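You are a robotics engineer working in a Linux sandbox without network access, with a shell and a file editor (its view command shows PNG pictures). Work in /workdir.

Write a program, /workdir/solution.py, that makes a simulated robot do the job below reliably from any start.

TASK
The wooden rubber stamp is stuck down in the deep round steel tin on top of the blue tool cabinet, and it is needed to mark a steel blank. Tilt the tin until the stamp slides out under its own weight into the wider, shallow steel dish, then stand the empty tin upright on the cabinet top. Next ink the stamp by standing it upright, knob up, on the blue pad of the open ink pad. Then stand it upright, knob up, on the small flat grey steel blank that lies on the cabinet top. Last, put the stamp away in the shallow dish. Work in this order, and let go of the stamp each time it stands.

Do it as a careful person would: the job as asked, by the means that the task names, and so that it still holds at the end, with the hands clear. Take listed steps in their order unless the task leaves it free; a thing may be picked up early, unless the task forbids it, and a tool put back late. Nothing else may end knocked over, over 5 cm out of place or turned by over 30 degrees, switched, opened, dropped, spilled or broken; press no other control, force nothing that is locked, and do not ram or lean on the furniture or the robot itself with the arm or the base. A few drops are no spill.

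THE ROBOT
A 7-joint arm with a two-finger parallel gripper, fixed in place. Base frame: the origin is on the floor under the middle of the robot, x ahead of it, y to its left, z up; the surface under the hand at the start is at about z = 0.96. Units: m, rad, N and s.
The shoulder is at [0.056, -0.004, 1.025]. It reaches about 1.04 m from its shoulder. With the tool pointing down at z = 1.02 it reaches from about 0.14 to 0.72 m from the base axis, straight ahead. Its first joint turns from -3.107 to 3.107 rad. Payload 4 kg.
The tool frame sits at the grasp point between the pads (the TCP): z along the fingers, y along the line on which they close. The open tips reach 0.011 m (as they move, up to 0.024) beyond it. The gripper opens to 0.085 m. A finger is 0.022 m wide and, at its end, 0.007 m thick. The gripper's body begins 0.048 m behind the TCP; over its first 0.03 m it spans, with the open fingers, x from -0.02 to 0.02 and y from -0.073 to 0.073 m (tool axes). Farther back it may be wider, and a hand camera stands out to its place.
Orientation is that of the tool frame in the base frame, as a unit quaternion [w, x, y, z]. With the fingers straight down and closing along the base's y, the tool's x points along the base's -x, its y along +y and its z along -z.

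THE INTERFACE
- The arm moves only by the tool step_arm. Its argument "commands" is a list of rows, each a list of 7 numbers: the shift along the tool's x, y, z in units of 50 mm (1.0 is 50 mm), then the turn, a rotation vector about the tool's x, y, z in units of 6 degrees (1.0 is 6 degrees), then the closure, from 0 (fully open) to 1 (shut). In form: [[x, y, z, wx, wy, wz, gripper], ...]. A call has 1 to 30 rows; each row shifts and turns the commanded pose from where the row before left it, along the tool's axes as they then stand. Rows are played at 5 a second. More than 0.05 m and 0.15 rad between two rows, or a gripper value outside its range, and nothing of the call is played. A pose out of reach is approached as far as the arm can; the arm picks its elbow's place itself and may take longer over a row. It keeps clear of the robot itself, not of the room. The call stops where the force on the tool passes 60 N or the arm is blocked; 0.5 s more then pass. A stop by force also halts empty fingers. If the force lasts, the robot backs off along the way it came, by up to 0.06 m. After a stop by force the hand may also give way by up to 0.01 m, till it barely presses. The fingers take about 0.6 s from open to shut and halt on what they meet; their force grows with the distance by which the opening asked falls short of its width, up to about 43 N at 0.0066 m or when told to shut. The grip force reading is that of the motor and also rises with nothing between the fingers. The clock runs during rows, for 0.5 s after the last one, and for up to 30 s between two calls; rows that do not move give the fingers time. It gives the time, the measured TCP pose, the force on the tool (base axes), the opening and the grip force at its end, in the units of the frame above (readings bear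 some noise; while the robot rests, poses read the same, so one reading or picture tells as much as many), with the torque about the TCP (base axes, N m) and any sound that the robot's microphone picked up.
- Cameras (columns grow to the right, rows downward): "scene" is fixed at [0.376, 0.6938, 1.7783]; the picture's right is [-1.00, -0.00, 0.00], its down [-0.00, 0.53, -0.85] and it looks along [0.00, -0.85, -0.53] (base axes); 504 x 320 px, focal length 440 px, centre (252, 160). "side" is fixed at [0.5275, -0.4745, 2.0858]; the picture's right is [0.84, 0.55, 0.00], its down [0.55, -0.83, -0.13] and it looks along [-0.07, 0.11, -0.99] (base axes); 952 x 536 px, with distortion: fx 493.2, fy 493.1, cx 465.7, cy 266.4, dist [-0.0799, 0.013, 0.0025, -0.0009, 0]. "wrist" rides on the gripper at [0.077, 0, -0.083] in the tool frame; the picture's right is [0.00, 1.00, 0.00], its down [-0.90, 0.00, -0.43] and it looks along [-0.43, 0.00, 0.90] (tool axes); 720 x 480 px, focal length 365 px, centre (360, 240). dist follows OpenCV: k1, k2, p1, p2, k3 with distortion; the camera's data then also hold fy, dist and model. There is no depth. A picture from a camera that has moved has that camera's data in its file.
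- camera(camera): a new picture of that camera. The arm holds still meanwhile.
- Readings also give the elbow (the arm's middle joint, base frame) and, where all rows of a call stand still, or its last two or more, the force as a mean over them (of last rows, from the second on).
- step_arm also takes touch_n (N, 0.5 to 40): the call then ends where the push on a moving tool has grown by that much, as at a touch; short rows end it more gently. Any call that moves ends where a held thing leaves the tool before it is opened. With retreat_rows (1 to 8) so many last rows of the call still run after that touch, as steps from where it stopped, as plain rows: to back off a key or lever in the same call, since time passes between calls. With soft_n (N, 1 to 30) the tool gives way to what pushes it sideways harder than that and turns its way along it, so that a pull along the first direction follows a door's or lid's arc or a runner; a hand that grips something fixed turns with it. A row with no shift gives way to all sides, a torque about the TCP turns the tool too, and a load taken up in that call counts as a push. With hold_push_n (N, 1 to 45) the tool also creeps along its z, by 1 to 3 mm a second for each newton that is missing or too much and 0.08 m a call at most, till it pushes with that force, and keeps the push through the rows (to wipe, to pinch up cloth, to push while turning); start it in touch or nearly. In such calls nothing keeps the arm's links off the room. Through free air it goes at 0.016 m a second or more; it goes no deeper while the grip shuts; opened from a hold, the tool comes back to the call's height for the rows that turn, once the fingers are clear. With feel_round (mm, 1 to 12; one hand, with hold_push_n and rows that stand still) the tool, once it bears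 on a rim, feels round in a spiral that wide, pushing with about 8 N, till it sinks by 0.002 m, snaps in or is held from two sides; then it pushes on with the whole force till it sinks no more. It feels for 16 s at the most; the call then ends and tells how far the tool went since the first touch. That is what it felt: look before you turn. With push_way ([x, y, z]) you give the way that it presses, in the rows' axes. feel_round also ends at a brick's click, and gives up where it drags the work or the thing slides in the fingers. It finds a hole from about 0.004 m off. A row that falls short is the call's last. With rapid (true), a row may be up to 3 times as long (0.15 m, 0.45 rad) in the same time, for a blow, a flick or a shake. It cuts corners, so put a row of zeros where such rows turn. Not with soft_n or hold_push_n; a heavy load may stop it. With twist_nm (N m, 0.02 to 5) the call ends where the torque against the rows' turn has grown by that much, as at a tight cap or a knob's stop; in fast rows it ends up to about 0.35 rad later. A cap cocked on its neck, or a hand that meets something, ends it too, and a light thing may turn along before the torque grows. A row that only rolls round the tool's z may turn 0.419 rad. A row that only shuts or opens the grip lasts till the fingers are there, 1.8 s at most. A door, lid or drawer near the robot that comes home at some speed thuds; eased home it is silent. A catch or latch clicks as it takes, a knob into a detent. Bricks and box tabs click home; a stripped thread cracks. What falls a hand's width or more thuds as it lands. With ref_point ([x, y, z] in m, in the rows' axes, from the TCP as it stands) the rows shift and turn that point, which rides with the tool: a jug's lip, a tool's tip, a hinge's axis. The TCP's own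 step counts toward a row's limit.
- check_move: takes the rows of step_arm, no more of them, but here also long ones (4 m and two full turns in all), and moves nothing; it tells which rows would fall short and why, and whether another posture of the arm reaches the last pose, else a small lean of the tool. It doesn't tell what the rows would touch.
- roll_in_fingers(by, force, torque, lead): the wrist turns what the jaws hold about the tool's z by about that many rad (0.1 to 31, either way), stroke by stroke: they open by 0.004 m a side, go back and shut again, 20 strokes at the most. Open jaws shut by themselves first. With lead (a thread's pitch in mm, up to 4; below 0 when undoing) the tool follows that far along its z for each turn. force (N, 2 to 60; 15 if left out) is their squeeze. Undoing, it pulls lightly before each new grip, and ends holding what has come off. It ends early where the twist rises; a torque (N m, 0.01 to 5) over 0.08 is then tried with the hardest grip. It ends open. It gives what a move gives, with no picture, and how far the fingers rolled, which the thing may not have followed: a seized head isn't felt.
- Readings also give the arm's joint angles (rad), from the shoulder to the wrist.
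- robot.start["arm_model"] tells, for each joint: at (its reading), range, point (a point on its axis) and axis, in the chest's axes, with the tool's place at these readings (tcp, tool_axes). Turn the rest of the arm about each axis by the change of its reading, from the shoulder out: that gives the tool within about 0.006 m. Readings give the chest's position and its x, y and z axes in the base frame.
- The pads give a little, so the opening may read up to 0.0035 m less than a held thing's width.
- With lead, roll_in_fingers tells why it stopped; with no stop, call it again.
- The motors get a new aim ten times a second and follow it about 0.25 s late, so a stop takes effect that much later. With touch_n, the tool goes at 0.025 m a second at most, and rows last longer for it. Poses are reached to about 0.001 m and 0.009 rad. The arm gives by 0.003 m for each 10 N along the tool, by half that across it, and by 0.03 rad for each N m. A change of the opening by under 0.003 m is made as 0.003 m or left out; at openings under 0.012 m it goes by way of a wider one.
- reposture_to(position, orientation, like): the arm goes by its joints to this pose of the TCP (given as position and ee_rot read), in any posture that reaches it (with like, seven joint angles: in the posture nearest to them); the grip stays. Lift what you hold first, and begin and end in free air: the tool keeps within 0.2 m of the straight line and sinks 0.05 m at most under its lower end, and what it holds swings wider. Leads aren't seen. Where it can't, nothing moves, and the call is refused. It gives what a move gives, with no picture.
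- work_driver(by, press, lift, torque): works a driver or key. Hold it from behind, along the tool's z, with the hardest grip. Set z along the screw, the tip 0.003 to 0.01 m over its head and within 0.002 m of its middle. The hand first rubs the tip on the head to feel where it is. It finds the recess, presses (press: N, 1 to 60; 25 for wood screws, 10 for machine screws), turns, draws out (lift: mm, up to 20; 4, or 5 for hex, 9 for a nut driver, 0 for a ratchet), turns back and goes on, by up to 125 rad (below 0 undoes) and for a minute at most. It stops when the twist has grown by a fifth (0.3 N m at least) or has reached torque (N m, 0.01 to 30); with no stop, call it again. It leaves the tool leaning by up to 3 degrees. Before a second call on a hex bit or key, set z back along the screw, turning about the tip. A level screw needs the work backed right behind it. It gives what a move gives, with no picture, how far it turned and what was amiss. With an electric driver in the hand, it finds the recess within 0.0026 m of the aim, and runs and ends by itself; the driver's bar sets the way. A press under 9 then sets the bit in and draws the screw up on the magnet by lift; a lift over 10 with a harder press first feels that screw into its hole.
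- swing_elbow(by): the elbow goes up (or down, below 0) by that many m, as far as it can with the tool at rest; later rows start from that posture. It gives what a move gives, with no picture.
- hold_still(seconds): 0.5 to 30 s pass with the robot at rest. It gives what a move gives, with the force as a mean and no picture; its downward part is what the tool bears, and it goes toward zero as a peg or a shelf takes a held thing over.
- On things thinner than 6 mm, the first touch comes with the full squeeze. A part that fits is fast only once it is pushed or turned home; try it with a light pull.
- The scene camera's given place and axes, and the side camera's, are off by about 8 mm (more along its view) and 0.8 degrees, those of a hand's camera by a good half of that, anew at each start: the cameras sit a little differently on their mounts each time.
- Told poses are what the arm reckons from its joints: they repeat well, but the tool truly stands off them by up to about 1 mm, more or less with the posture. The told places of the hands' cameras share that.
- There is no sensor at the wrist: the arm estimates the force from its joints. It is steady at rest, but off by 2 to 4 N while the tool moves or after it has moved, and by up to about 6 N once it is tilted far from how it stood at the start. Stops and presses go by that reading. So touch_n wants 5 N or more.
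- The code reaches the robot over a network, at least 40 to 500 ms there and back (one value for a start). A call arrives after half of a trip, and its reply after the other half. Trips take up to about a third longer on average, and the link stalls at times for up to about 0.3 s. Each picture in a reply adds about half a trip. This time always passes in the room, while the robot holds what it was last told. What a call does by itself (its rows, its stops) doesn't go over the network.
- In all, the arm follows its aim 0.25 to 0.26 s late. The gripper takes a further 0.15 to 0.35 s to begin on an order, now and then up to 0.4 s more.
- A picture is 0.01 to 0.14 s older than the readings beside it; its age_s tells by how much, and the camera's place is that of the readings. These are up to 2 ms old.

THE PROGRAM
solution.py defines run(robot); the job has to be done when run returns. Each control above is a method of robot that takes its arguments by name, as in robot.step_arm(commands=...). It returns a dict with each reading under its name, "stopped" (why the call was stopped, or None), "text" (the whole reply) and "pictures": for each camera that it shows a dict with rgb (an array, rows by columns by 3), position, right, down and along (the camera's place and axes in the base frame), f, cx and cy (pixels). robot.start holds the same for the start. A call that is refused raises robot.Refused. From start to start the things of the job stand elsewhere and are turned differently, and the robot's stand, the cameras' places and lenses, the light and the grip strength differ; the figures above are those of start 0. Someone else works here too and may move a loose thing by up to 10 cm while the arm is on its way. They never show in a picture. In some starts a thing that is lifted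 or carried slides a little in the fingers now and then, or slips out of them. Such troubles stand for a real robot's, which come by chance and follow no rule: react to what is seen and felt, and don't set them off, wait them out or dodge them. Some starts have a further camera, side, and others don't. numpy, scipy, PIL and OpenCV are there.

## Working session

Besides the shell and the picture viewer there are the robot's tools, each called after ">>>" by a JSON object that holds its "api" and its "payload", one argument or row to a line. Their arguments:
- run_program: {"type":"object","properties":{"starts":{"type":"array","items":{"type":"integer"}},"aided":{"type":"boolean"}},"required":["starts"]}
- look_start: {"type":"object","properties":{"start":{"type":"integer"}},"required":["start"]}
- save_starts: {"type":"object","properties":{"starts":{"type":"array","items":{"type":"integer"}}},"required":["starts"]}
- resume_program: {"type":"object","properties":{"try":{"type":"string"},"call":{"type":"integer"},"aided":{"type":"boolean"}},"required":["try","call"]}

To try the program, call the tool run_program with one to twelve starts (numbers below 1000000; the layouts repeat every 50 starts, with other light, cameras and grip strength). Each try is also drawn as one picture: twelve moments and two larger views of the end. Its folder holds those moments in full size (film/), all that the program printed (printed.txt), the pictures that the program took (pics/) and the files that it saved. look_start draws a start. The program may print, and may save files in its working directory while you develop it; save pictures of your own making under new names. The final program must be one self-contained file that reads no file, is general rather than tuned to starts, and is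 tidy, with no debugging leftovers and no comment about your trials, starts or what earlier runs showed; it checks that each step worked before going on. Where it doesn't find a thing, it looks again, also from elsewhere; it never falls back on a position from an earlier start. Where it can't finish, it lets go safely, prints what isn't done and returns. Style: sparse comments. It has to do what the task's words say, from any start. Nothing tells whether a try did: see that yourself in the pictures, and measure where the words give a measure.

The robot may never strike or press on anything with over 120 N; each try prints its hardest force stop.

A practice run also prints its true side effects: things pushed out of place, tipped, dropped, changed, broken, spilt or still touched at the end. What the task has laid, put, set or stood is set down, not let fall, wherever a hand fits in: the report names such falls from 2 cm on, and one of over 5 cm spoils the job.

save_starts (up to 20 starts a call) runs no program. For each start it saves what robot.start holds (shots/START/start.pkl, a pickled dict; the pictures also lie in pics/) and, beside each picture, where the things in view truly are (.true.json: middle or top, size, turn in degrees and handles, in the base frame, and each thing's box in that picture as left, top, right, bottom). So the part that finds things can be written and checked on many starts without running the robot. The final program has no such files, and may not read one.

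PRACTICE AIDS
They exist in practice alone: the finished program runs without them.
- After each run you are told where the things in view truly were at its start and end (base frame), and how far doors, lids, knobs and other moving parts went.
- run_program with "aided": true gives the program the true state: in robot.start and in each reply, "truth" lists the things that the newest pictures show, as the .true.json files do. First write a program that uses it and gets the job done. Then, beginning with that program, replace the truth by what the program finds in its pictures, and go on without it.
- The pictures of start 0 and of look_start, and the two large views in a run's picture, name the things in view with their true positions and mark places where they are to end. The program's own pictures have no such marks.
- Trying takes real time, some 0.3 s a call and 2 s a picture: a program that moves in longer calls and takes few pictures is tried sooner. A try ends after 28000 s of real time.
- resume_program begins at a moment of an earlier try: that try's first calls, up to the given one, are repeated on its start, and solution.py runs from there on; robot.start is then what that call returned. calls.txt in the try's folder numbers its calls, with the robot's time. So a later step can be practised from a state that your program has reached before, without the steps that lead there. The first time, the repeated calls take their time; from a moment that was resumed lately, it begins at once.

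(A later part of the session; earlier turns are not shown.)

>>> {"api": "run_program", "payload": {
  "starts": [100,101,103,105,108,110,114,121,126,134,141,148],
  "aided": true
}}

```text
start 100: the program ran to its end; ended at 89 s after 37 calls; force stops 0; side effects: scrap tin was dropped, not set down; picture: runs/017_start100/film.png
truly, at the start (base frame, m): scrap tin middle [0.55, -0.268, 0.997], turned -90.0 degrees; steel parts dish middle [0.509, -0.46, 0.981], turned -95.0 degrees; tool cabinet top top [0.476, -0.42, 0.96], turned -90.0 degrees; rubber stamp middle [0.55, -0.268, 1.003], turned -90.0 degrees; ink pad middle [0.348, -0.536, 0.968], turned 1.0 degrees; short steel blank middle [0.38, -0.257, 0.964], turned -77.0 degrees; top tool cabinet drawer middle [0.377, -0.42, 0.872], slid to 0.0 (shut 0.0, open 0.375)
truly, at the end (base frame, m): scrap tin middle [0.384, -0.53, 1.013], turned -45.0 degrees; steel parts dish middle [0.509, -0.46, 0.981], turned -95.0 degrees; tool cabinet top top [0.476, -0.42, 0.96], turned -90.0 degrees; rubber stamp middle [0.531, -0.455, 0.99], turned -118.0 degrees; ink pad middle [0.347, -0.537, 0.968], turned 0.0 degrees; short steel blank middle [0.38, -0.257, 0.964], turned -77.0 degrees; top tool cabinet drawer middle [0.377, -0.42, 0.872], slid to 0.0 (shut 0.0, open 0.375); masking tape middle [0.61, -0.618, 0.972], turned -90.0 degrees; second tool cabinet drawer middle [0.377, -0.42, 0.779], slid to 0.0 (shut 0.0, open 0.375)
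truly, parts that move: top tool cabinet drawer slides from 0 (shut) to 375 (open) mm: 0 at the start, 0 to 0 on the way, 0 at the end; second tool cabinet drawer slides from 0 (shut) to 375 (open) mm: 0 at the start, 0 to 0 on the way, 0 at the end; third tool cabinet drawer slides from 0 (shut) to 375 (open) mm: 0 at the start, 0 to 0 on the way, 0 at the end
the tin has slipped out of the fingers

start 101: the program ran to its end; ended at 66 s after 29 calls; force stops 0; side effects: none; picture: runs/017_start101/film.png
truly, at the start (base frame, m): scrap tin middle [0.6, -0.1, 0.997], turned -90.0 degrees; steel parts dish middle [0.59, -0.25, 0.981], turned -90.0 degrees; tool cabinet top top [0.526, -0.32, 0.96], turned -90.0 degrees; rubber stamp middle [0.6, -0.1, 1.003], turned -90.0 degrees; ink pad middle [0.436, -0.559, 0.968], turned 119.0 degrees; short steel blank middle [0.422, -0.195, 0.964], turned -136.0 degrees; top tool cabinet drawer middle [0.427, -0.32, 0.872], slid to 0.0 (shut 0.0, open 0.375)
truly, at the end (base frame, m): scrap tin middle [0.496, -0.315, 1.021], turned -52.0 degrees; steel parts dish middle [0.59, -0.25, 0.981], turned -90.0 degrees; tool cabinet top top [0.526, -0.32, 0.96], turned -90.0 degrees; rubber stamp middle [0.473, -0.332, 1.009], turned -52.0 degrees; ink pad middle [0.436, -0.559, 0.968], turned 119.0 degrees; short steel blank middle [0.422, -0.195, 0.964], turned -136.0 degrees; masking tape middle [0.66, -0.45, 0.972], turned -90.0 degrees; top tool cabinet drawer middle [0.427, -0.32, 0.872], slid to 0.0 (shut 0.0, open 0.375)
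truly, parts that move: top tool cabinet drawer slides from 0 (shut) to 375 (open) mm: 0 at the start, 0 to 0 on the way, 0 at the end; second tool cabinet drawer slides from 0 (shut) to 375 (open) mm: 0 at the start, 0 to 0 on the way, 0 at the end; third tool cabinet drawer slides from 0 (shut) to 375 (open) mm: 0 at the start, 0 to 0 on the way, 0 at the end
the tin has slipped out of the fingers

start 103: the program ran to its end; ended at 85 s after 37 calls; force stops 0; side effects: scrap tin tipped; picture: runs/017_start103/film.png
truly, at the start (base frame, m): scrap tin middle [0.6, -0.215, 0.997], turned -90.0 degrees; steel parts dish middle [0.59, -0.365, 0.981], turned -90.0 degrees; tool cabinet top top [0.526, -0.37, 0.96], turned -90.0 degrees; rubber stamp middle [0.6, -0.215, 1.003], turned -90.0 degrees; ink pad middle [0.497, -0.572, 0.968], turned 139.0 degrees; short steel blank middle [0.36, -0.131, 0.964], turned -28.0 degrees
truly, at the end (base frame, m): scrap tin middle [0.682, -0.413, 1.023], turned -143.0 degrees; steel parts dish middle [0.59, -0.365, 0.981], turned -90.0 degrees; tool cabinet top top [0.526, -0.37, 0.96], turned -90.0 degrees; rubber stamp middle [0.59, -0.353, 0.99], turned 143.0 degrees; ink pad middle [0.497, -0.572, 0.968], turned 139.0 degrees; short steel blank middle [0.36, -0.131, 0.964], turned -28.0 degrees; top tool cabinet drawer middle [0.427, -0.37, 0.872], slid to 0.0 (shut 0.0, open 0.375); masking tape middle [0.66, -0.565, 0.972], turned -90.0 degrees; second tool cabinet drawer middle [0.427, -0.37, 0.779], slid to 0.0 (shut 0.0, open 0.375)
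truly, parts that move: top tool cabinet drawer slides from 0 (shut) to 375 (open) mm: 0 at the start, 0 to 0 on the way, 0 at the end; second tool cabinet drawer slides from 0 (shut) to 375 (open) mm: 0 at the start, 0 to 0 on the way, 0 at the end; third tool cabinet drawer slides from 0 (shut) to 375 (open) mm: 0 at the start, 0 to 0 on the way, 0 at the end
the tin has slipped out of the fingers

start 105: the program ran to its end; ended at 84 s after 37 calls; force stops 0; side effects: scrap tin tipped; scrap tin was dropped, not set down; picture: runs/017_start105/film.png
truly, at the start (base frame, m): scrap tin middle [0.6, -0.247, 0.997], turned -90.0 degrees; steel parts dish middle [0.566, -0.437, 0.981], turned 93.0 degrees; tool cabinet top top [0.526, -0.42, 0.96], turned -90.0 degrees; rubber stamp middle [0.6, -0.247, 1.003], turned -90.0 degrees; ink pad middle [0.387, -0.383, 0.968], turned 7.0 degrees; short steel blank middle [0.422, -0.233, 0.964], turned -110.0 degrees
truly, at the end (base frame, m): scrap tin middle [0.406, -0.521, 1.015], turned -58.0 degrees; steel parts dish middle [0.566, -0.437, 0.981], turned 93.0 degrees; tool cabinet top top [0.526, -0.42, 0.96], turned -90.0 degrees; rubber stamp middle [0.591, -0.441, 0.99], turned -151.0 degrees; ink pad middle [0.387, -0.383, 0.968], turned 7.0 degrees; short steel blank middle [0.422, -0.233, 0.964], turned -110.0 degrees; top tool cabinet drawer middle [0.427, -0.42, 0.872], slid to 0.0 (shut 0.0, open 0.375); masking tape middle [0.66, -0.597, 0.972], turned -90.0 degrees; second tool cabinet drawer middle [0.427, -0.42, 0.779], slid to 0.0 (shut 0.0, open 0.375)
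truly, parts that move: top tool cabinet drawer slides from 0 (shut) to 375 (open) mm: 0 at the start, 0 to 0 on the way, 0 at the end; second tool cabinet drawer slides from 0 (shut) to 375 (open) mm: 0 at the start, 0 to 0 on the way, 0 at the end; third tool cabinet drawer slides from 0 (shut) to 375 (open) mm: 0 at the start, 0 to 0 on the way, 0 at the end
the tin has slipped out of the fingers

start 108: the program ran to its end; ended at 71 s after 29 calls; force stops 0; side effects: scrap tin was dropped, not set down; picture: runs/017_start108/film.png
truly, at the start (base frame, m): scrap tin middle [0.55, -0.189, 0.997], turned -90.0 degrees; steel parts dish middle [0.6, -0.384, 0.981], turned -169.0 degrees; tool cabinet top top [0.476, -0.37, 0.96], turned -90.0 degrees; rubber stamp middle [0.55, -0.189, 1.003], turned -90.0 degrees; ink pad middle [0.396, -0.515, 0.968], turned 9.0 degrees; short steel blank middle [0.373, -0.34, 0.964], turned 28.0 degrees; top tool cabinet drawer middle [0.377, -0.37, 0.872], slid to 0.0 (shut 0.0, open 0.375)
truly, at the end (base frame, m): scrap tin middle [0.498, -0.494, 0.997], turned -73.0 degrees; steel parts dish middle [0.6, -0.384, 0.981], turned -169.0 degrees; tool cabinet top top [0.476, -0.37, 0.96], turned -90.0 degrees; rubber stamp middle [0.483, -0.506, 1.003], turned -65.0 degrees; ink pad middle [0.387, -0.518, 0.968], turned 12.0 degrees; short steel blank middle [0.373, -0.34, 0.964], turned 28.0 degrees; masking tape middle [0.61, -0.539, 0.972], turned -90.0 degrees; top tool cabinet drawer middle [0.377, -0.37, 0.872], slid to 0.0 (shut 0.0, open 0.375)
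truly, parts that move: top tool cabinet drawer slides from 0 (shut) to 375 (open) mm: 0 at the start, 0 to 0 on the way, 0 at the end; second tool cabinet drawer slides from 0 (shut) to 375 (open) mm: 0 at the start, 0 to 0 on the way, 0 at the end; third tool cabinet drawer slides from 0 (shut) to 375 (open) mm: 0 at the start, 0 to 0 on the way, 0 at the end
the tin has slipped out of the fingers

start 110: the program crashed; ended at 90 s after 34 calls; force stops 0; side effects: scrap tin is still touched; picture: runs/017_start110/film.png
truly, at the start (base frame, m): scrap tin middle [0.55, -0.153, 0.997], turned -90.0 degrees; steel parts dish middle [0.589, -0.339, 0.981], turned -111.0 degrees; tool cabinet top top [0.476, -0.42, 0.96], turned -90.0 degrees; rubber stamp middle [0.55, -0.153, 1.003], turned -90.0 degrees; ink pad middle [0.331, -0.431, 0.968], turned -2.0 degrees; short steel blank middle [0.309, -0.278, 0.964], turned -45.0 degrees
truly, at the end (base frame, m): scrap tin middle [0.573, 0.015, 1.217], turned -92.0 degrees; steel parts dish middle [0.589, -0.339, 0.981], turned -111.0 degrees; tool cabinet top top [0.476, -0.42, 0.96], turned -90.0 degrees; rubber stamp middle [0.581, -0.342, 0.99], turned -15.0 degrees; ink pad middle [0.331, -0.431, 0.968], turned -2.0 degrees; short steel blank middle [0.309, -0.278, 0.964], turned -45.0 degrees
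truly, parts that move: top tool cabinet drawer slides from 0 (shut) to 375 (open) mm: 0 at the start, 0 to 0 on the way, 0 at the end; second tool cabinet drawer slides from 0 (shut) to 375 (open) mm: 0 at the start, 0 to 0 on the way, 0 at the end; third tool cabinet drawer slides from 0 (shut) to 375 (open) mm: 0 at the start, 0 to 0 on the way, 0 at the end
Traceback (most recent call last):
  File "solution.py", line 1557, in run
    job.look(p, r, dist)
    ~~~~~~~~^^^^^^^^^^^^
  File "solution.py", line 1236, in look
    self.move(self.plan("look there", plan_look, (self.balls(), view, self.headings(), point, radius, distance)))
    ~~~~~~~~~^^^^^^^^^^^^^^^^^^^^^^^^^^^^^^^^^^^^^^^^^^^^^^^^^^^^^^^^^^^^^^^^^^^^^^^^^^^^^^^^^^^^^^^^^^^^^^^^^^^^
  File "solution.py", line 1541, in _move
    return _job_move(self, poses, step, angle, **options)
  File "solution.py", line 1143, in move
    raise Trouble(f"the arm did not get there ({self.arm.stopped or 'it fell short'})")
<run_path>.Trouble: the arm did not get there (stopped in row 16: the arm was blocked; the commanded pose is now the measured one)

start 114: the program ran to its end; ended at 84 s after 38 calls; force stops 0; side effects: scrap tin was dropped, not set down; picture: runs/017_start114/film.png
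truly, at the start (base frame, m): scrap tin middle [0.578, -0.31, 0.997], turned -90.0 degrees; steel parts dish middle [0.58, -0.49, 0.981], turned -67.0 degrees; tool cabinet top top [0.476, -0.42, 0.96], turned -90.0 degrees; rubber stamp middle [0.578, -0.31, 1.003], turned -90.0 degrees; ink pad middle [0.372, -0.445, 0.968], turned -15.0 degrees; short steel blank middle [0.32, -0.185, 0.964], turned -70.0 degrees
truly, at the end (base frame, m): scrap tin middle [0.542, -0.597, 1.02], turned 25.0 degrees; steel parts dish middle [0.58, -0.49, 0.981], turned -67.0 degrees; tool cabinet top top [0.476, -0.42, 0.96], turned -90.0 degrees; rubber stamp middle [0.597, -0.486, 0.99], turned -76.0 degrees; ink pad middle [0.372, -0.445, 0.968], turned -15.0 degrees; short steel blank middle [0.32, -0.185, 0.964], turned -70.0 degrees; masking tape middle [0.641, -0.666, 0.972], turned -90.0 degrees; top tool cabinet drawer middle [0.377, -0.42, 0.872], slid to 0.0 (shut 0.0, open 0.375); second tool cabinet drawer middle [0.377, -0.42, 0.779], slid to 0.0 (shut 0.0, open 0.375)
truly, parts that move: top tool cabinet drawer slides from 0 (shut) to 375 (open) mm: 0 at the start, 0 to 0 on the way, 0 at the end; second tool cabinet drawer slides from 0 (shut) to 375 (open) mm: 0 at the start, 0 to 0 on the way, 0 at the end
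the tin has slipped out of the fingers

start 121: the program ran to its end; ended at 105 s after 37 calls; force stops 0; side effects: none; picture: runs/017_start121/film.png
truly, at the start (base frame, m): scrap tin middle [0.54, 0.309, 0.997], turned -45.0 degrees; steel parts dish middle [0.668, 0.183, 0.981], turned 44.0 degrees; tool cabinet top top [0.598, 0.146, 0.96], turned -45.0 degrees; rubber stamp middle [0.54, 0.309, 1.003], turned -45.0 degrees; ink pad middle [0.69, -0.042, 0.968], turned 109.0 degrees; short steel blank middle [0.366, 0.26, 0.964], turned -86.0 degrees
truly, at the end (base frame, m): scrap tin middle [0.656, 0.053, 1.016], turned 107.0 degrees; steel parts dish middle [0.668, 0.183, 0.981], turned 44.0 degrees; tool cabinet top top [0.598, 0.146, 0.96], turned -45.0 degrees; rubber stamp middle [0.662, 0.216, 0.99], turned -45.0 degrees; ink pad middle [0.69, -0.044, 0.968], turned 109.0 degrees; short steel blank middle [0.366, 0.26, 0.964], turned -86.0 degrees; masking tape middle [0.83, 0.104, 0.972], turned -45.0 degrees; top tool cabinet drawer middle [0.528, 0.076, 0.872], slid to 0.0 (shut 0.0, open 0.375)
truly, parts that move: top tool cabinet drawer slides from 0 (shut) to 375 (open) mm: 0 at the start, 0 to 0 on the way, 0 at the end; second tool cabinet drawer slides from 0 (shut) to 375 (open) mm: 0 at the start, 0 to 0 on the way, 0 at the end
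the tin has slipped out of the fingers

start 126: the program ran to its end; ended at 92 s after 34 calls; force stops 0; side effects: scrap tin tipped; picture: runs/017_start126/film.png
truly, at the start (base frame, m): scrap tin middle [0.55, -0.219, 0.997], turned -90.0 degrees; steel parts dish middle [0.624, -0.402, 0.981], turned -107.0 degrees; tool cabinet top top [0.476, -0.37, 0.96], turned -90.0 degrees; rubber stamp middle [0.55, -0.219, 1.003], turned -90.0 degrees; ink pad middle [0.359, -0.549, 0.968], turned -100.0 degrees; short steel blank middle [0.372, -0.269, 0.964], turned 163.0 degrees
truly, at the end (base frame, m): scrap tin middle [0.535, -0.464, 1.022], turned -64.0 degrees; steel parts dish middle [0.624, -0.402, 0.981], turned -107.0 degrees; tool cabinet top top [0.476, -0.37, 0.96], turned -90.0 degrees; rubber stamp middle [0.511, -0.475, 1.008], turned -63.0 degrees; ink pad middle [0.359, -0.549, 0.968], turned -100.0 degrees; short steel blank middle [0.372, -0.269, 0.964], turned 163.0 degrees; masking tape middle [0.61, -0.569, 0.972], turned -90.0 degrees; top tool cabinet drawer middle [0.377, -0.37, 0.872], slid to 0.0 (shut 0.0, open 0.375)
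truly, parts that move: top tool cabinet drawer slides from 0 (shut) to 375 (open) mm: 0 at the start, 0 to 0 on the way, 0 at the end; second tool cabinet drawer slides from 0 (shut) to 375 (open) mm: 0 at the start, 0 to 0 on the way, 0 at the end; third tool cabinet drawer slides from 0 (shut) to 375 (open) mm: 0 at the start, 0 to 0 on the way, 0 at the end
the tin has slipped out of the fingers

start 134: the program ran to its end; ended at 69 s after 30 calls; force stops 0; side effects: scrap tin was dropped, not set down; picture: runs/017_start134/film.png
truly, at the start (base frame, m): scrap tin middle [0.55, -0.092, 0.997], turned -90.0 degrees; steel parts dish middle [0.391, -0.279, 0.981], turned 30.0 degrees; tool cabinet top top [0.476, -0.32, 0.96], turned -90.0 degrees; rubber stamp middle [0.55, -0.092, 1.003], turned -90.0 degrees; ink pad middle [0.425, -0.483, 0.968], turned -158.0 degrees; short steel blank middle [0.382, -0.105, 0.964], turned -153.0 degrees; top tool cabinet drawer middle [0.377, -0.32, 0.872], slid to 0.0 (shut 0.0, open 0.375)
truly, at the end (base frame, m): scrap tin middle [0.29, -0.343, 1.019], turned -31.0 degrees; steel parts dish middle [0.391, -0.279, 0.981], turned 31.0 degrees; tool cabinet top top [0.476, -0.32, 0.96], turned -90.0 degrees; rubber stamp middle [0.269, -0.356, 1.01], turned -58.0 degrees; ink pad middle [0.425, -0.483, 0.968], turned -158.0 degrees; short steel blank middle [0.382, -0.105, 0.964], turned -153.0 degrees; top tool cabinet drawer middle [0.377, -0.32, 0.872], slid to 0.0 (shut 0.0, open 0.375); masking tape middle [0.61, -0.442, 0.972], turned -90.0 degrees
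truly, parts that move: top tool cabinet drawer slides from 0 (shut) to 375 (open) mm: 0 at the start, 0 to 0 on the way, 0 at the end; second tool cabinet drawer slides from 0 (shut) to 375 (open) mm: 0 at the start, 0 to 0 on the way, 0 at the end
the tin has slipped out of the fingers

start 141: the program ran to its end; ended at 96 s after 38 calls; force stops 0; side effects: scrap tin tipped; scrap tin was dropped, not set down; picture: runs/017_start141/film.png
truly, at the start (base frame, m): scrap tin middle [0.6, 0.228, 0.997], turned -90.0 degrees; steel parts dish middle [0.477, 0.065, 0.981], turned 1.0 degrees; tool cabinet top top [0.526, 0.08, 0.96], turned -90.0 degrees; rubber stamp middle [0.6, 0.228, 1.003], turned -90.0 degrees; ink pad middle [0.47, -0.145, 0.968], turned -131.0 degrees; short steel blank middle [0.356, 0.197, 0.964], turned -176.0 degrees; top tool cabinet drawer middle [0.427, 0.08, 0.872], slid to 0.0 (shut 0.0, open 0.375)
truly, at the end (base frame, m): scrap tin middle [0.7, 0.137, 1.014], turned 63.0 degrees; steel parts dish middle [0.477, 0.065, 0.981], turned 1.0 degrees; tool cabinet top top [0.526, 0.08, 0.96], turned -90.0 degrees; rubber stamp middle [0.472, 0.06, 0.99], turned -13.0 degrees; ink pad middle [0.464, -0.153, 0.968], turned -129.0 degrees; short steel blank middle [0.356, 0.197, 0.964], turned -176.0 degrees; top tool cabinet drawer middle [0.427, 0.08, 0.872], slid to 0.0 (shut 0.0, open 0.375); masking tape middle [0.66, -0.123, 0.972], turned -90.0 degrees
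truly, parts that move: top tool cabinet drawer slides from 0 (shut) to 375 (open) mm: 0 at the start, 0 to 0 on the way, 0 at the end
the tin has slipped out of the fingers

start 148: the program ran to its end; ended at 122 s after 42 calls; force stops 0; side effects: scrap tin tipped; scrap tin was dropped, not set down; picture: runs/017_start148/film.png
truly, at the start (base frame, m): scrap tin middle [0.463, -0.457, 0.997], turned -135.0 degrees; steel parts dish middle [0.299, -0.504, 0.981], turned 133.0 degrees; tool cabinet top top [0.216, -0.598, 0.96], turned -135.0 degrees; rubber stamp middle [0.463, -0.457, 1.003], turned -135.0 degrees; ink pad middle [0.129, -0.586, 0.968], turned 76.0 degrees; short steel blank middle [0.33, -0.283, 0.964], turned -41.0 degrees; top tool cabinet drawer middle [0.147, -0.528, 0.872], slid to 0.0 (shut 0.0, open 0.375)
truly, at the end (base frame, m): scrap tin middle [0.5, -0.573, 1.015], turned 42.0 degrees; steel parts dish middle [0.299, -0.504, 0.981], turned 133.0 degrees; tool cabinet top top [0.216, -0.598, 0.96], turned -135.0 degrees; rubber stamp middle [0.296, -0.521, 0.99], turned -102.0 degrees; ink pad middle [0.129, -0.586, 0.968], turned 76.0 degrees; short steel blank middle [0.33, -0.283, 0.964], turned -41.0 degrees; top tool cabinet drawer middle [0.147, -0.528, 0.872], slid to 0.0 (shut 0.0, open 0.375); masking tape middle [0.257, -0.75, 0.972], turned -137.0 degrees; second tool cabinet drawer middle [0.147, -0.528, 0.779], slid to 0.0 (shut 0.0, open 0.375)
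truly, parts that move: top tool cabinet drawer slides from 0 (shut) to 375 (open) mm: 0 at the start, 0 to 0 on the way, 0 at the end; second tool cabinet drawer slides from 0 (shut) to 375 (open) mm: 0 at the start, 0 to 0 on the way, 0 at the end; third tool cabinet drawer slides from 0 (shut) to 375 (open) mm: 0 at the start, 0 to 0 on the way, 0 at the end
the tin has slipped out of the fingers
```

```bash
cd /workdir; ls; wc -l src/*; cat build.sh
```

```text
__pycache__
build.sh
ed.py
exp2.py
exp3.py
exphead.py
explib.py
lg.sh
lib0.py
lib_old.py
mont.py
mv.py
o.txt
pics
res.pkl
runs
shots
sm.sh
solution.py
solution_exp3.py
solution_v16.py
src
start0
sv.py
t1.py
t2.py
t20.py
t21.py
t22.py
t23.py
t24.py
t25.py
t3.py
t30.py
t31.py
t32.py
t33.py
t34.py
t4.py
t5.py
t6.py
t7.py
t8.py
t9.py
tab.py
te.py
tp.py
tp1.txt
tp2.txt
tq.py
tq1.txt
tq_dish.txt
tq_mat.txt
tv.py
v
vlib.py
vw.py
  117 src/a_geom.py
  139 src/b_arm.py
  260 src/c_vision.py
  162 src/d_fit.py
   10 src/dbg.py
  243 src/e_plan.py
  169 src/e_room.py
  417 src/f_job.py
   25 src/x_drop.py
   18 src/x_look.py
 1560 total
#!/bin/bash
cd /workdir
if [ "$1" = final ]; then cat src/a_geom.py src/b_arm.py src/c_vision.py src/d_fit.py src/e_room.py src/e_plan.py src/f_job.py | grep -v '#DBG' > solution.py
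else cat src/a_geom.py src/dbg.py src/b_arm.py src/c_vision.py src/d_fit.py src/e_room.py src/e_plan.py src/f_job.py > lib0.py; [ "$1" = lib ] || cp lib0.py solution.py; fi
python3 -m py_compile solution.py lib0.py
```

```bash
cd /workdir; cat src/a_geom.py src/dbg.py src/b_arm.py
```

```text
"""Pour the stamp out of its tin, stand it on the ink pad and on the blank, and put it in the dish."""
import copy

import cv2
import numpy as np
from scipy import ndimage
from scipy.optimize import least_squares
from scipy.spatial.transform import Rotation

TOP = 0.96
CABINET = (0.656, 0.436)
TIN_R, TIN_H = 0.055, 0.075
DISH_R, DISH_H, DISH_FLOOR_R, DISH_FLOOR = 0.074, 0.042, 0.058, 0.014
TAPE_R, TAPE_H = 0.056, 0.025
PAD, PAD_H = (0.100, 0.063), 0.013
BLANK, BLANK_H = (0.100, 0.050), 0.008
KNOB, KNOB_R, NECK = 0.061, 0.0155, 0.033
OPEN = 0.085
UP = np.array([0.0, 0.0, 1.0])
DEG = np.pi / 180


class Trouble(Exception):
    """A step that did not work."""


# ---------------------------------------------------------------- geometry

def pose(p=(0, 0, 0), R=np.eye(3)):
    p, R = np.asarray(p, float), np.asarray(R, float)
    T = np.zeros(np.broadcast_shapes(p.shape[:-1], R.shape[:-2]) + (4, 4))
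    T[..., :3, :3], T[..., :3, 3], T[..., 3, 3] = R, p, 1
    return T


def turn(axis, angle):
    """Turn about coordinate axis 0, 1 or 2."""
    angle = np.asarray(angle, float)
    i, j = (axis + 1) % 3, (axis + 2) % 3
    T = np.zeros(angle.shape + (4, 4))
    T[..., 3, 3] = T[..., axis, axis] = 1
    T[..., i, i] = T[..., j, j] = np.cos(angle)
    T[..., j, i] = np.sin(angle)
    T[..., i, j] = -T[..., j, i]
    return T


def shift(x=0.0, y=0.0, z=0.0):
    return pose(np.stack(np.broadcast_arrays(x, y, z), -1))


def twist(v):
    """Pose from a shift and a rotation vector."""
    return pose(v[:3], Rotation.from_rotvec(v[3:6]).as_matrix())


def inv(T):
    return np.linalg.inv(T)


def apply(T, points):
    return np.asarray(points) @ np.swapaxes(T[..., :3, :3], -1, -2) + T[..., None, :3, 3]


def along(T, height):
    """The point at that height on the pose's z axis."""
    return T[..., :3, 3] + height * T[..., :3, 2]


def rotvec(T):
    return Rotation.from_matrix(T[..., :3, :3]).as_rotvec()


def norm(v):
    return np.linalg.norm(v, axis=-1)


def wrap(angle, period=2 * np.pi):
    return (angle + period / 2) % period - period / 2


def bearing(v):
    return np.arctan2(v[..., 1], v[..., 0])


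def tilt(T):
    return np.arccos(np.clip(T[..., 2, 2], -1, 1))


def standing(x, y, yaw=0.0, z=TOP):
    return shift(x, y, z) @ turn(2, yaw)


def hand_down(yaw, lean=0.0):
    """Fingers down with the camera towards yaw, then leant so that they point that way."""
    return turn(2, yaw) @ turn(0, np.pi) @ turn(1, lean)


def subdivide(start, poses, step, angle):
    out = []
    for T in poses:
        d, w = T[:3, 3] - start[:3, 3], rotvec(inv(start) @ T)
        n = max(1, int(np.ceil(max(norm(d) / step, norm(w) / angle))))
        t = np.arange(1, n + 1)[:, None] / n
        out.extend(pose(start[:3, 3] + t * d, start[:3, :3] @ Rotation.from_rotvec(t * w).as_matrix()))
        start = T
    return np.array(out)


def ring(radius, z=0.0, n=48):
    a = np.arange(n) * 2 * np.pi / n
    return np.stack([radius * np.cos(a), radius * np.sin(a), np.full(n, z)], -1)


def grid(*axes):
    return [a.ravel() for a in np.meshgrid(*axes, indexing="ij")]


import pickle, time
USUAL = ('stopped', 'text', 't', 'position', 'ee_rot', 'contact_force', 'ft_torque', 'width', 'grip_force', 'joint angles', 'elbow', "joints allow a turn about the tool's z of", 'chest position', 'chest axes', 'truth', 'pictures')
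STOP_AFTER = 9
_print = print
def log(*a):
    with open('log.txt', 'a') as f:
        _print(*[np.round(x, 3).tolist() if isinstance(x, (np.ndarray, float, np.floating)) else x for x in a if not (x is None or (isinstance(x, list) and not x))], file=f)
def print(*a, **k):
    _print(*a, **k); log('!!', *a)

# ---------------------------------------------------------------- the arm

def tip_reach(width):
    return np.interp(width, [0.0, 0.025, 0.047, 0.065, OPEN], [0.024, 0.024, 0.022, 0.018, 0.011])


def hand_balls(width):
    """Balls (x, y, z, radius) in the tool frame that cover the hand; the pads come first."""
    half, tip = width / 2, tip_reach(width)
    pads = [(x, s * (half + y), tip - z, 0.004) for s in (-1, 1) for x in (-0.007, 0.007)
            for y, z in ((0.004, 0.004), (0.004, 0.018), (0.004, 0.032), (0.009, 0.011), (0.009, 0.025))]
    links = []
    for s in (-1, 1):
        for t in np.linspace(0, 1, 4):
            inner = (1 - t) * np.array([half + 0.007, tip - 0.046]) + t * np.array([0.013, -0.075])
            outer = (1 - t) * np.array([half + 0.022, tip - 0.047]) + t * np.array([0.062, -0.08])
            links += [(x, s * inner[0], inner[1], 0.008) for x in (-0.011, 0.011)]
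            links += [(x, s * outer[0], outer[1], 0.008) for x in (-0.006, 0.006)]
    body = [(0, y, -0.07, 0.022) for y in (-0.018, 0.018)]
    body += [(0, 0, z, 0.04) for z in np.arange(-0.115, -0.28, -0.04)] + [(0, 0, -0.31, 0.055)]
    body += [(0.083, 0, -0.1, 0.021), (0.05, 0, -0.112, 0.01)]
    body += [(-0.044, y, z, 0.016) for y in (-0.009, 0.009) for z in (-0.093, -0.114)]
    body += [(0.058, y, -0.155, 0.023) for y in (-0.028, 0, 0.028)]
    return np.array(pads + links + body)


PAD_BALLS = 20


class Kinematics:
    """The arm as shoulder, elbow and wrist; it follows rows with the least joint motion."""

    def __init__(self, start):
        model = start["arm_model"]
        point = np.array(model["point"])
        self.shoulder = np.array(start["chest position"]) + [point[0, 0], point[0, 1], point[1, 2]]
        self.upper, self.fore = norm(point[3] - point[1]), norm(point[5] - point[3])
        self.hand = norm(model["tcp"] - point[5])
        self.low, self.high = np.array(model["range"]).T
        self.low[3] = 0.2

    def chain(self, q):
        upper = turn(2, q[..., 0]) @ turn(1, q[..., 1])
        fore = upper @ turn(2, -q[..., 2]) @ turn(1, q[..., 3])
        wrist = fore @ turn(2, -q[..., 4])
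        T = wrist @ turn(1, q[..., 5]) @ turn(2, np.pi - q[..., 6])
        e = self.shoulder + self.upper * upper[..., :3, 2]
        w = e + self.fore * fore[..., :3, 2]
        T[..., :3, 3] = w + self.hand * T[..., :3, 2]
        return T, e, w, (upper, fore, wrist)

    def solve(self, T, branch):
        """Joints with the elbow up; branch is the sign of the wrist's bend."""
        w = T[..., :3, 3] - self.hand * T[..., :3, 2] - self.shoulder
        c = (norm(w) ** 2 - self.upper ** 2 - self.fore ** 2) / (2 * self.upper * self.fore)
        q4 = np.arccos(np.clip(c, -1, 1))
        q1 = bearing(w)
        q2 = np.arctan2(norm(w[..., :2]), w[..., 2]) - np.arctan2(
            self.fore * np.sin(q4), self.upper + self.fore * np.cos(q4))
        M = turn(1, -q2 - q4) @ turn(2, -q1) @ T @ turn(2, np.pi)
        q5 = -np.arctan2(branch * M[..., 1, 2], branch * M[..., 0, 2])
        q7 = -np.arctan2(branch * M[..., 2, 1], -branch * M[..., 2, 0])
        return np.stack([q1, q2, 0 * q1, q4, q5, branch * tilt(M), q7], -1)

    def margin(self, q):
        """Room to the joints' ends; the rolling joints drift, so they need more."""
        room = np.minimum(q - self.low, self.high - q)
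        return (room * [1, 1, 0.5, 1, 0.5, 1.5, 0.5]).min(-1)

    def ease(self, T):
        return np.maximum(self.margin(self.solve(T, 1)), self.margin(self.solve(T, -1)))

    def drawn_in(self, T, least):
        """The poses moved towards the shoulder, by least or as far as an easy reach asks."""
        w = T[..., :3, 3] - self.hand * T[..., :3, 2] - self.shoulder
        reach = np.sqrt(np.maximum((0.945 * (self.upper + self.fore)) ** 2 - (w[..., 2] + 0.03) ** 2, 0))
        share = np.maximum(np.maximum(norm(w[..., :2]) - reach, least), 0) / norm(w[..., :2])
        return shift(-share * w[..., 0], -share * w[..., 1]) @ T

    def follow(self, q, poses):
        out = []
        for goal in subdivide(self.chain(q)[0], poses, 0.025, 0.1):
            for _ in range(2):
                T, e, w, (upper, fore, wrist) = self.chain(q)
                axes = np.array([UP, upper[:3, 1], -upper[:3, 2], fore[:3, 1], -fore[:3, 2],
                                 wrist[:3, 1], -T[:3, 2]])
                pivots = np.array([self.shoulder] * 3 + [e, e, w, w])
                J = np.hstack([np.cross(axes, T[:3, 3] - pivots), axes]).T
                miss = np.r_[goal[:3, 3] - T[:3, 3], rotvec(goal @ inv(T))]
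                q = q + J.T @ np.linalg.solve(J @ J.T + 1e-5 * np.eye(6), miss)
            out.append(q)
        return np.array(out)


class Arm:
    def __init__(self, robot):
        self.robot = robot
        self.kin = Kinematics(robot.start)
        self.closure = 0.0
        self.read(robot.start)

    def read(self, reply):
        w, x, y, z = reply["ee_rot"]
        self.T = pose(reply["position"], Rotation.from_quat([x, y, z, w]).as_matrix())
        self.q = np.array(reply["joint angles"])
        self.width = reply["width"]
        self.force = np.array(reply["contact_force"])
        self.stopped = reply["stopped"]
        self.reply = reply  #DBG

    def move(self, poses, step=0.03, angle=0.12, **options):
        """Go through the poses; False if the arm stopped or fell short."""
        path = subdivide(self.T, poses, step, angle)
        for part in np.array_split(path, (len(path) + 27) // 28):
            part = subdivide(self.T, part, 0.048, 0.145)[:30]
            steps = inv(np.concatenate([[self.T], part[:-1]])) @ part
            rows = np.c_[steps[:, :3, 3] / 0.05, rotvec(steps) / (6 * DEG), np.full(len(part), self.closure)]
            pred = self.kin.follow(self.q, part)[-1]  #DBG
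            self.read(self.robot.step_arm(commands=rows.tolist(), **options))
            miss = inv(self.T) @ part[-1]
            log('  move', len(rows), 't', self.reply['t'], 'at', self.T[:3, 3], 'miss', round(norm(miss[:3, 3]) * 1000, 1), norm(rotvec(miss)), 'q', np.round(self.q, 2), 'dq', round(np.abs(pred - self.q).max(), 2), 'F', self.force, 'w', self.width, self.stopped, [(k, v) for k, v in self.reply.items() if k not in USUAL and 'stopped' not in k])  #DBG
            if self.stopped or norm(miss[:3, 3]) > 0.012 or norm(rotvec(miss)) > 0.08:
                return False
        return True

    def grip(self, width):
        self.closure = float(np.clip(1 - width / OPEN, 0, 1))
        self.read(self.robot.step_arm(commands=[[0, 0, 0, 0, 0, 0, self.closure]]))
        log('  grip', width, self.width, self.reply['grip_force'], self.force, self.stopped, [(k, v) for k, v in self.reply.items() if k not in USUAL])  #DBG

    def reposture(self, q):
        T = self.kin.chain(q)[0]
        x, y, z, w = Rotation.from_matrix(T[:3, :3]).as_quat()
        try:
            self.read(self.robot.reposture_to(position=T[:3, 3].tolist(), orientation=[w, x, y, z], like=q.tolist()))
        except self.robot.Refused as refusal:
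            print("the arm keeps its posture:", refusal)
        log('  reposture', q, self.q, self.reply['t'], self.stopped)  #DBG
```

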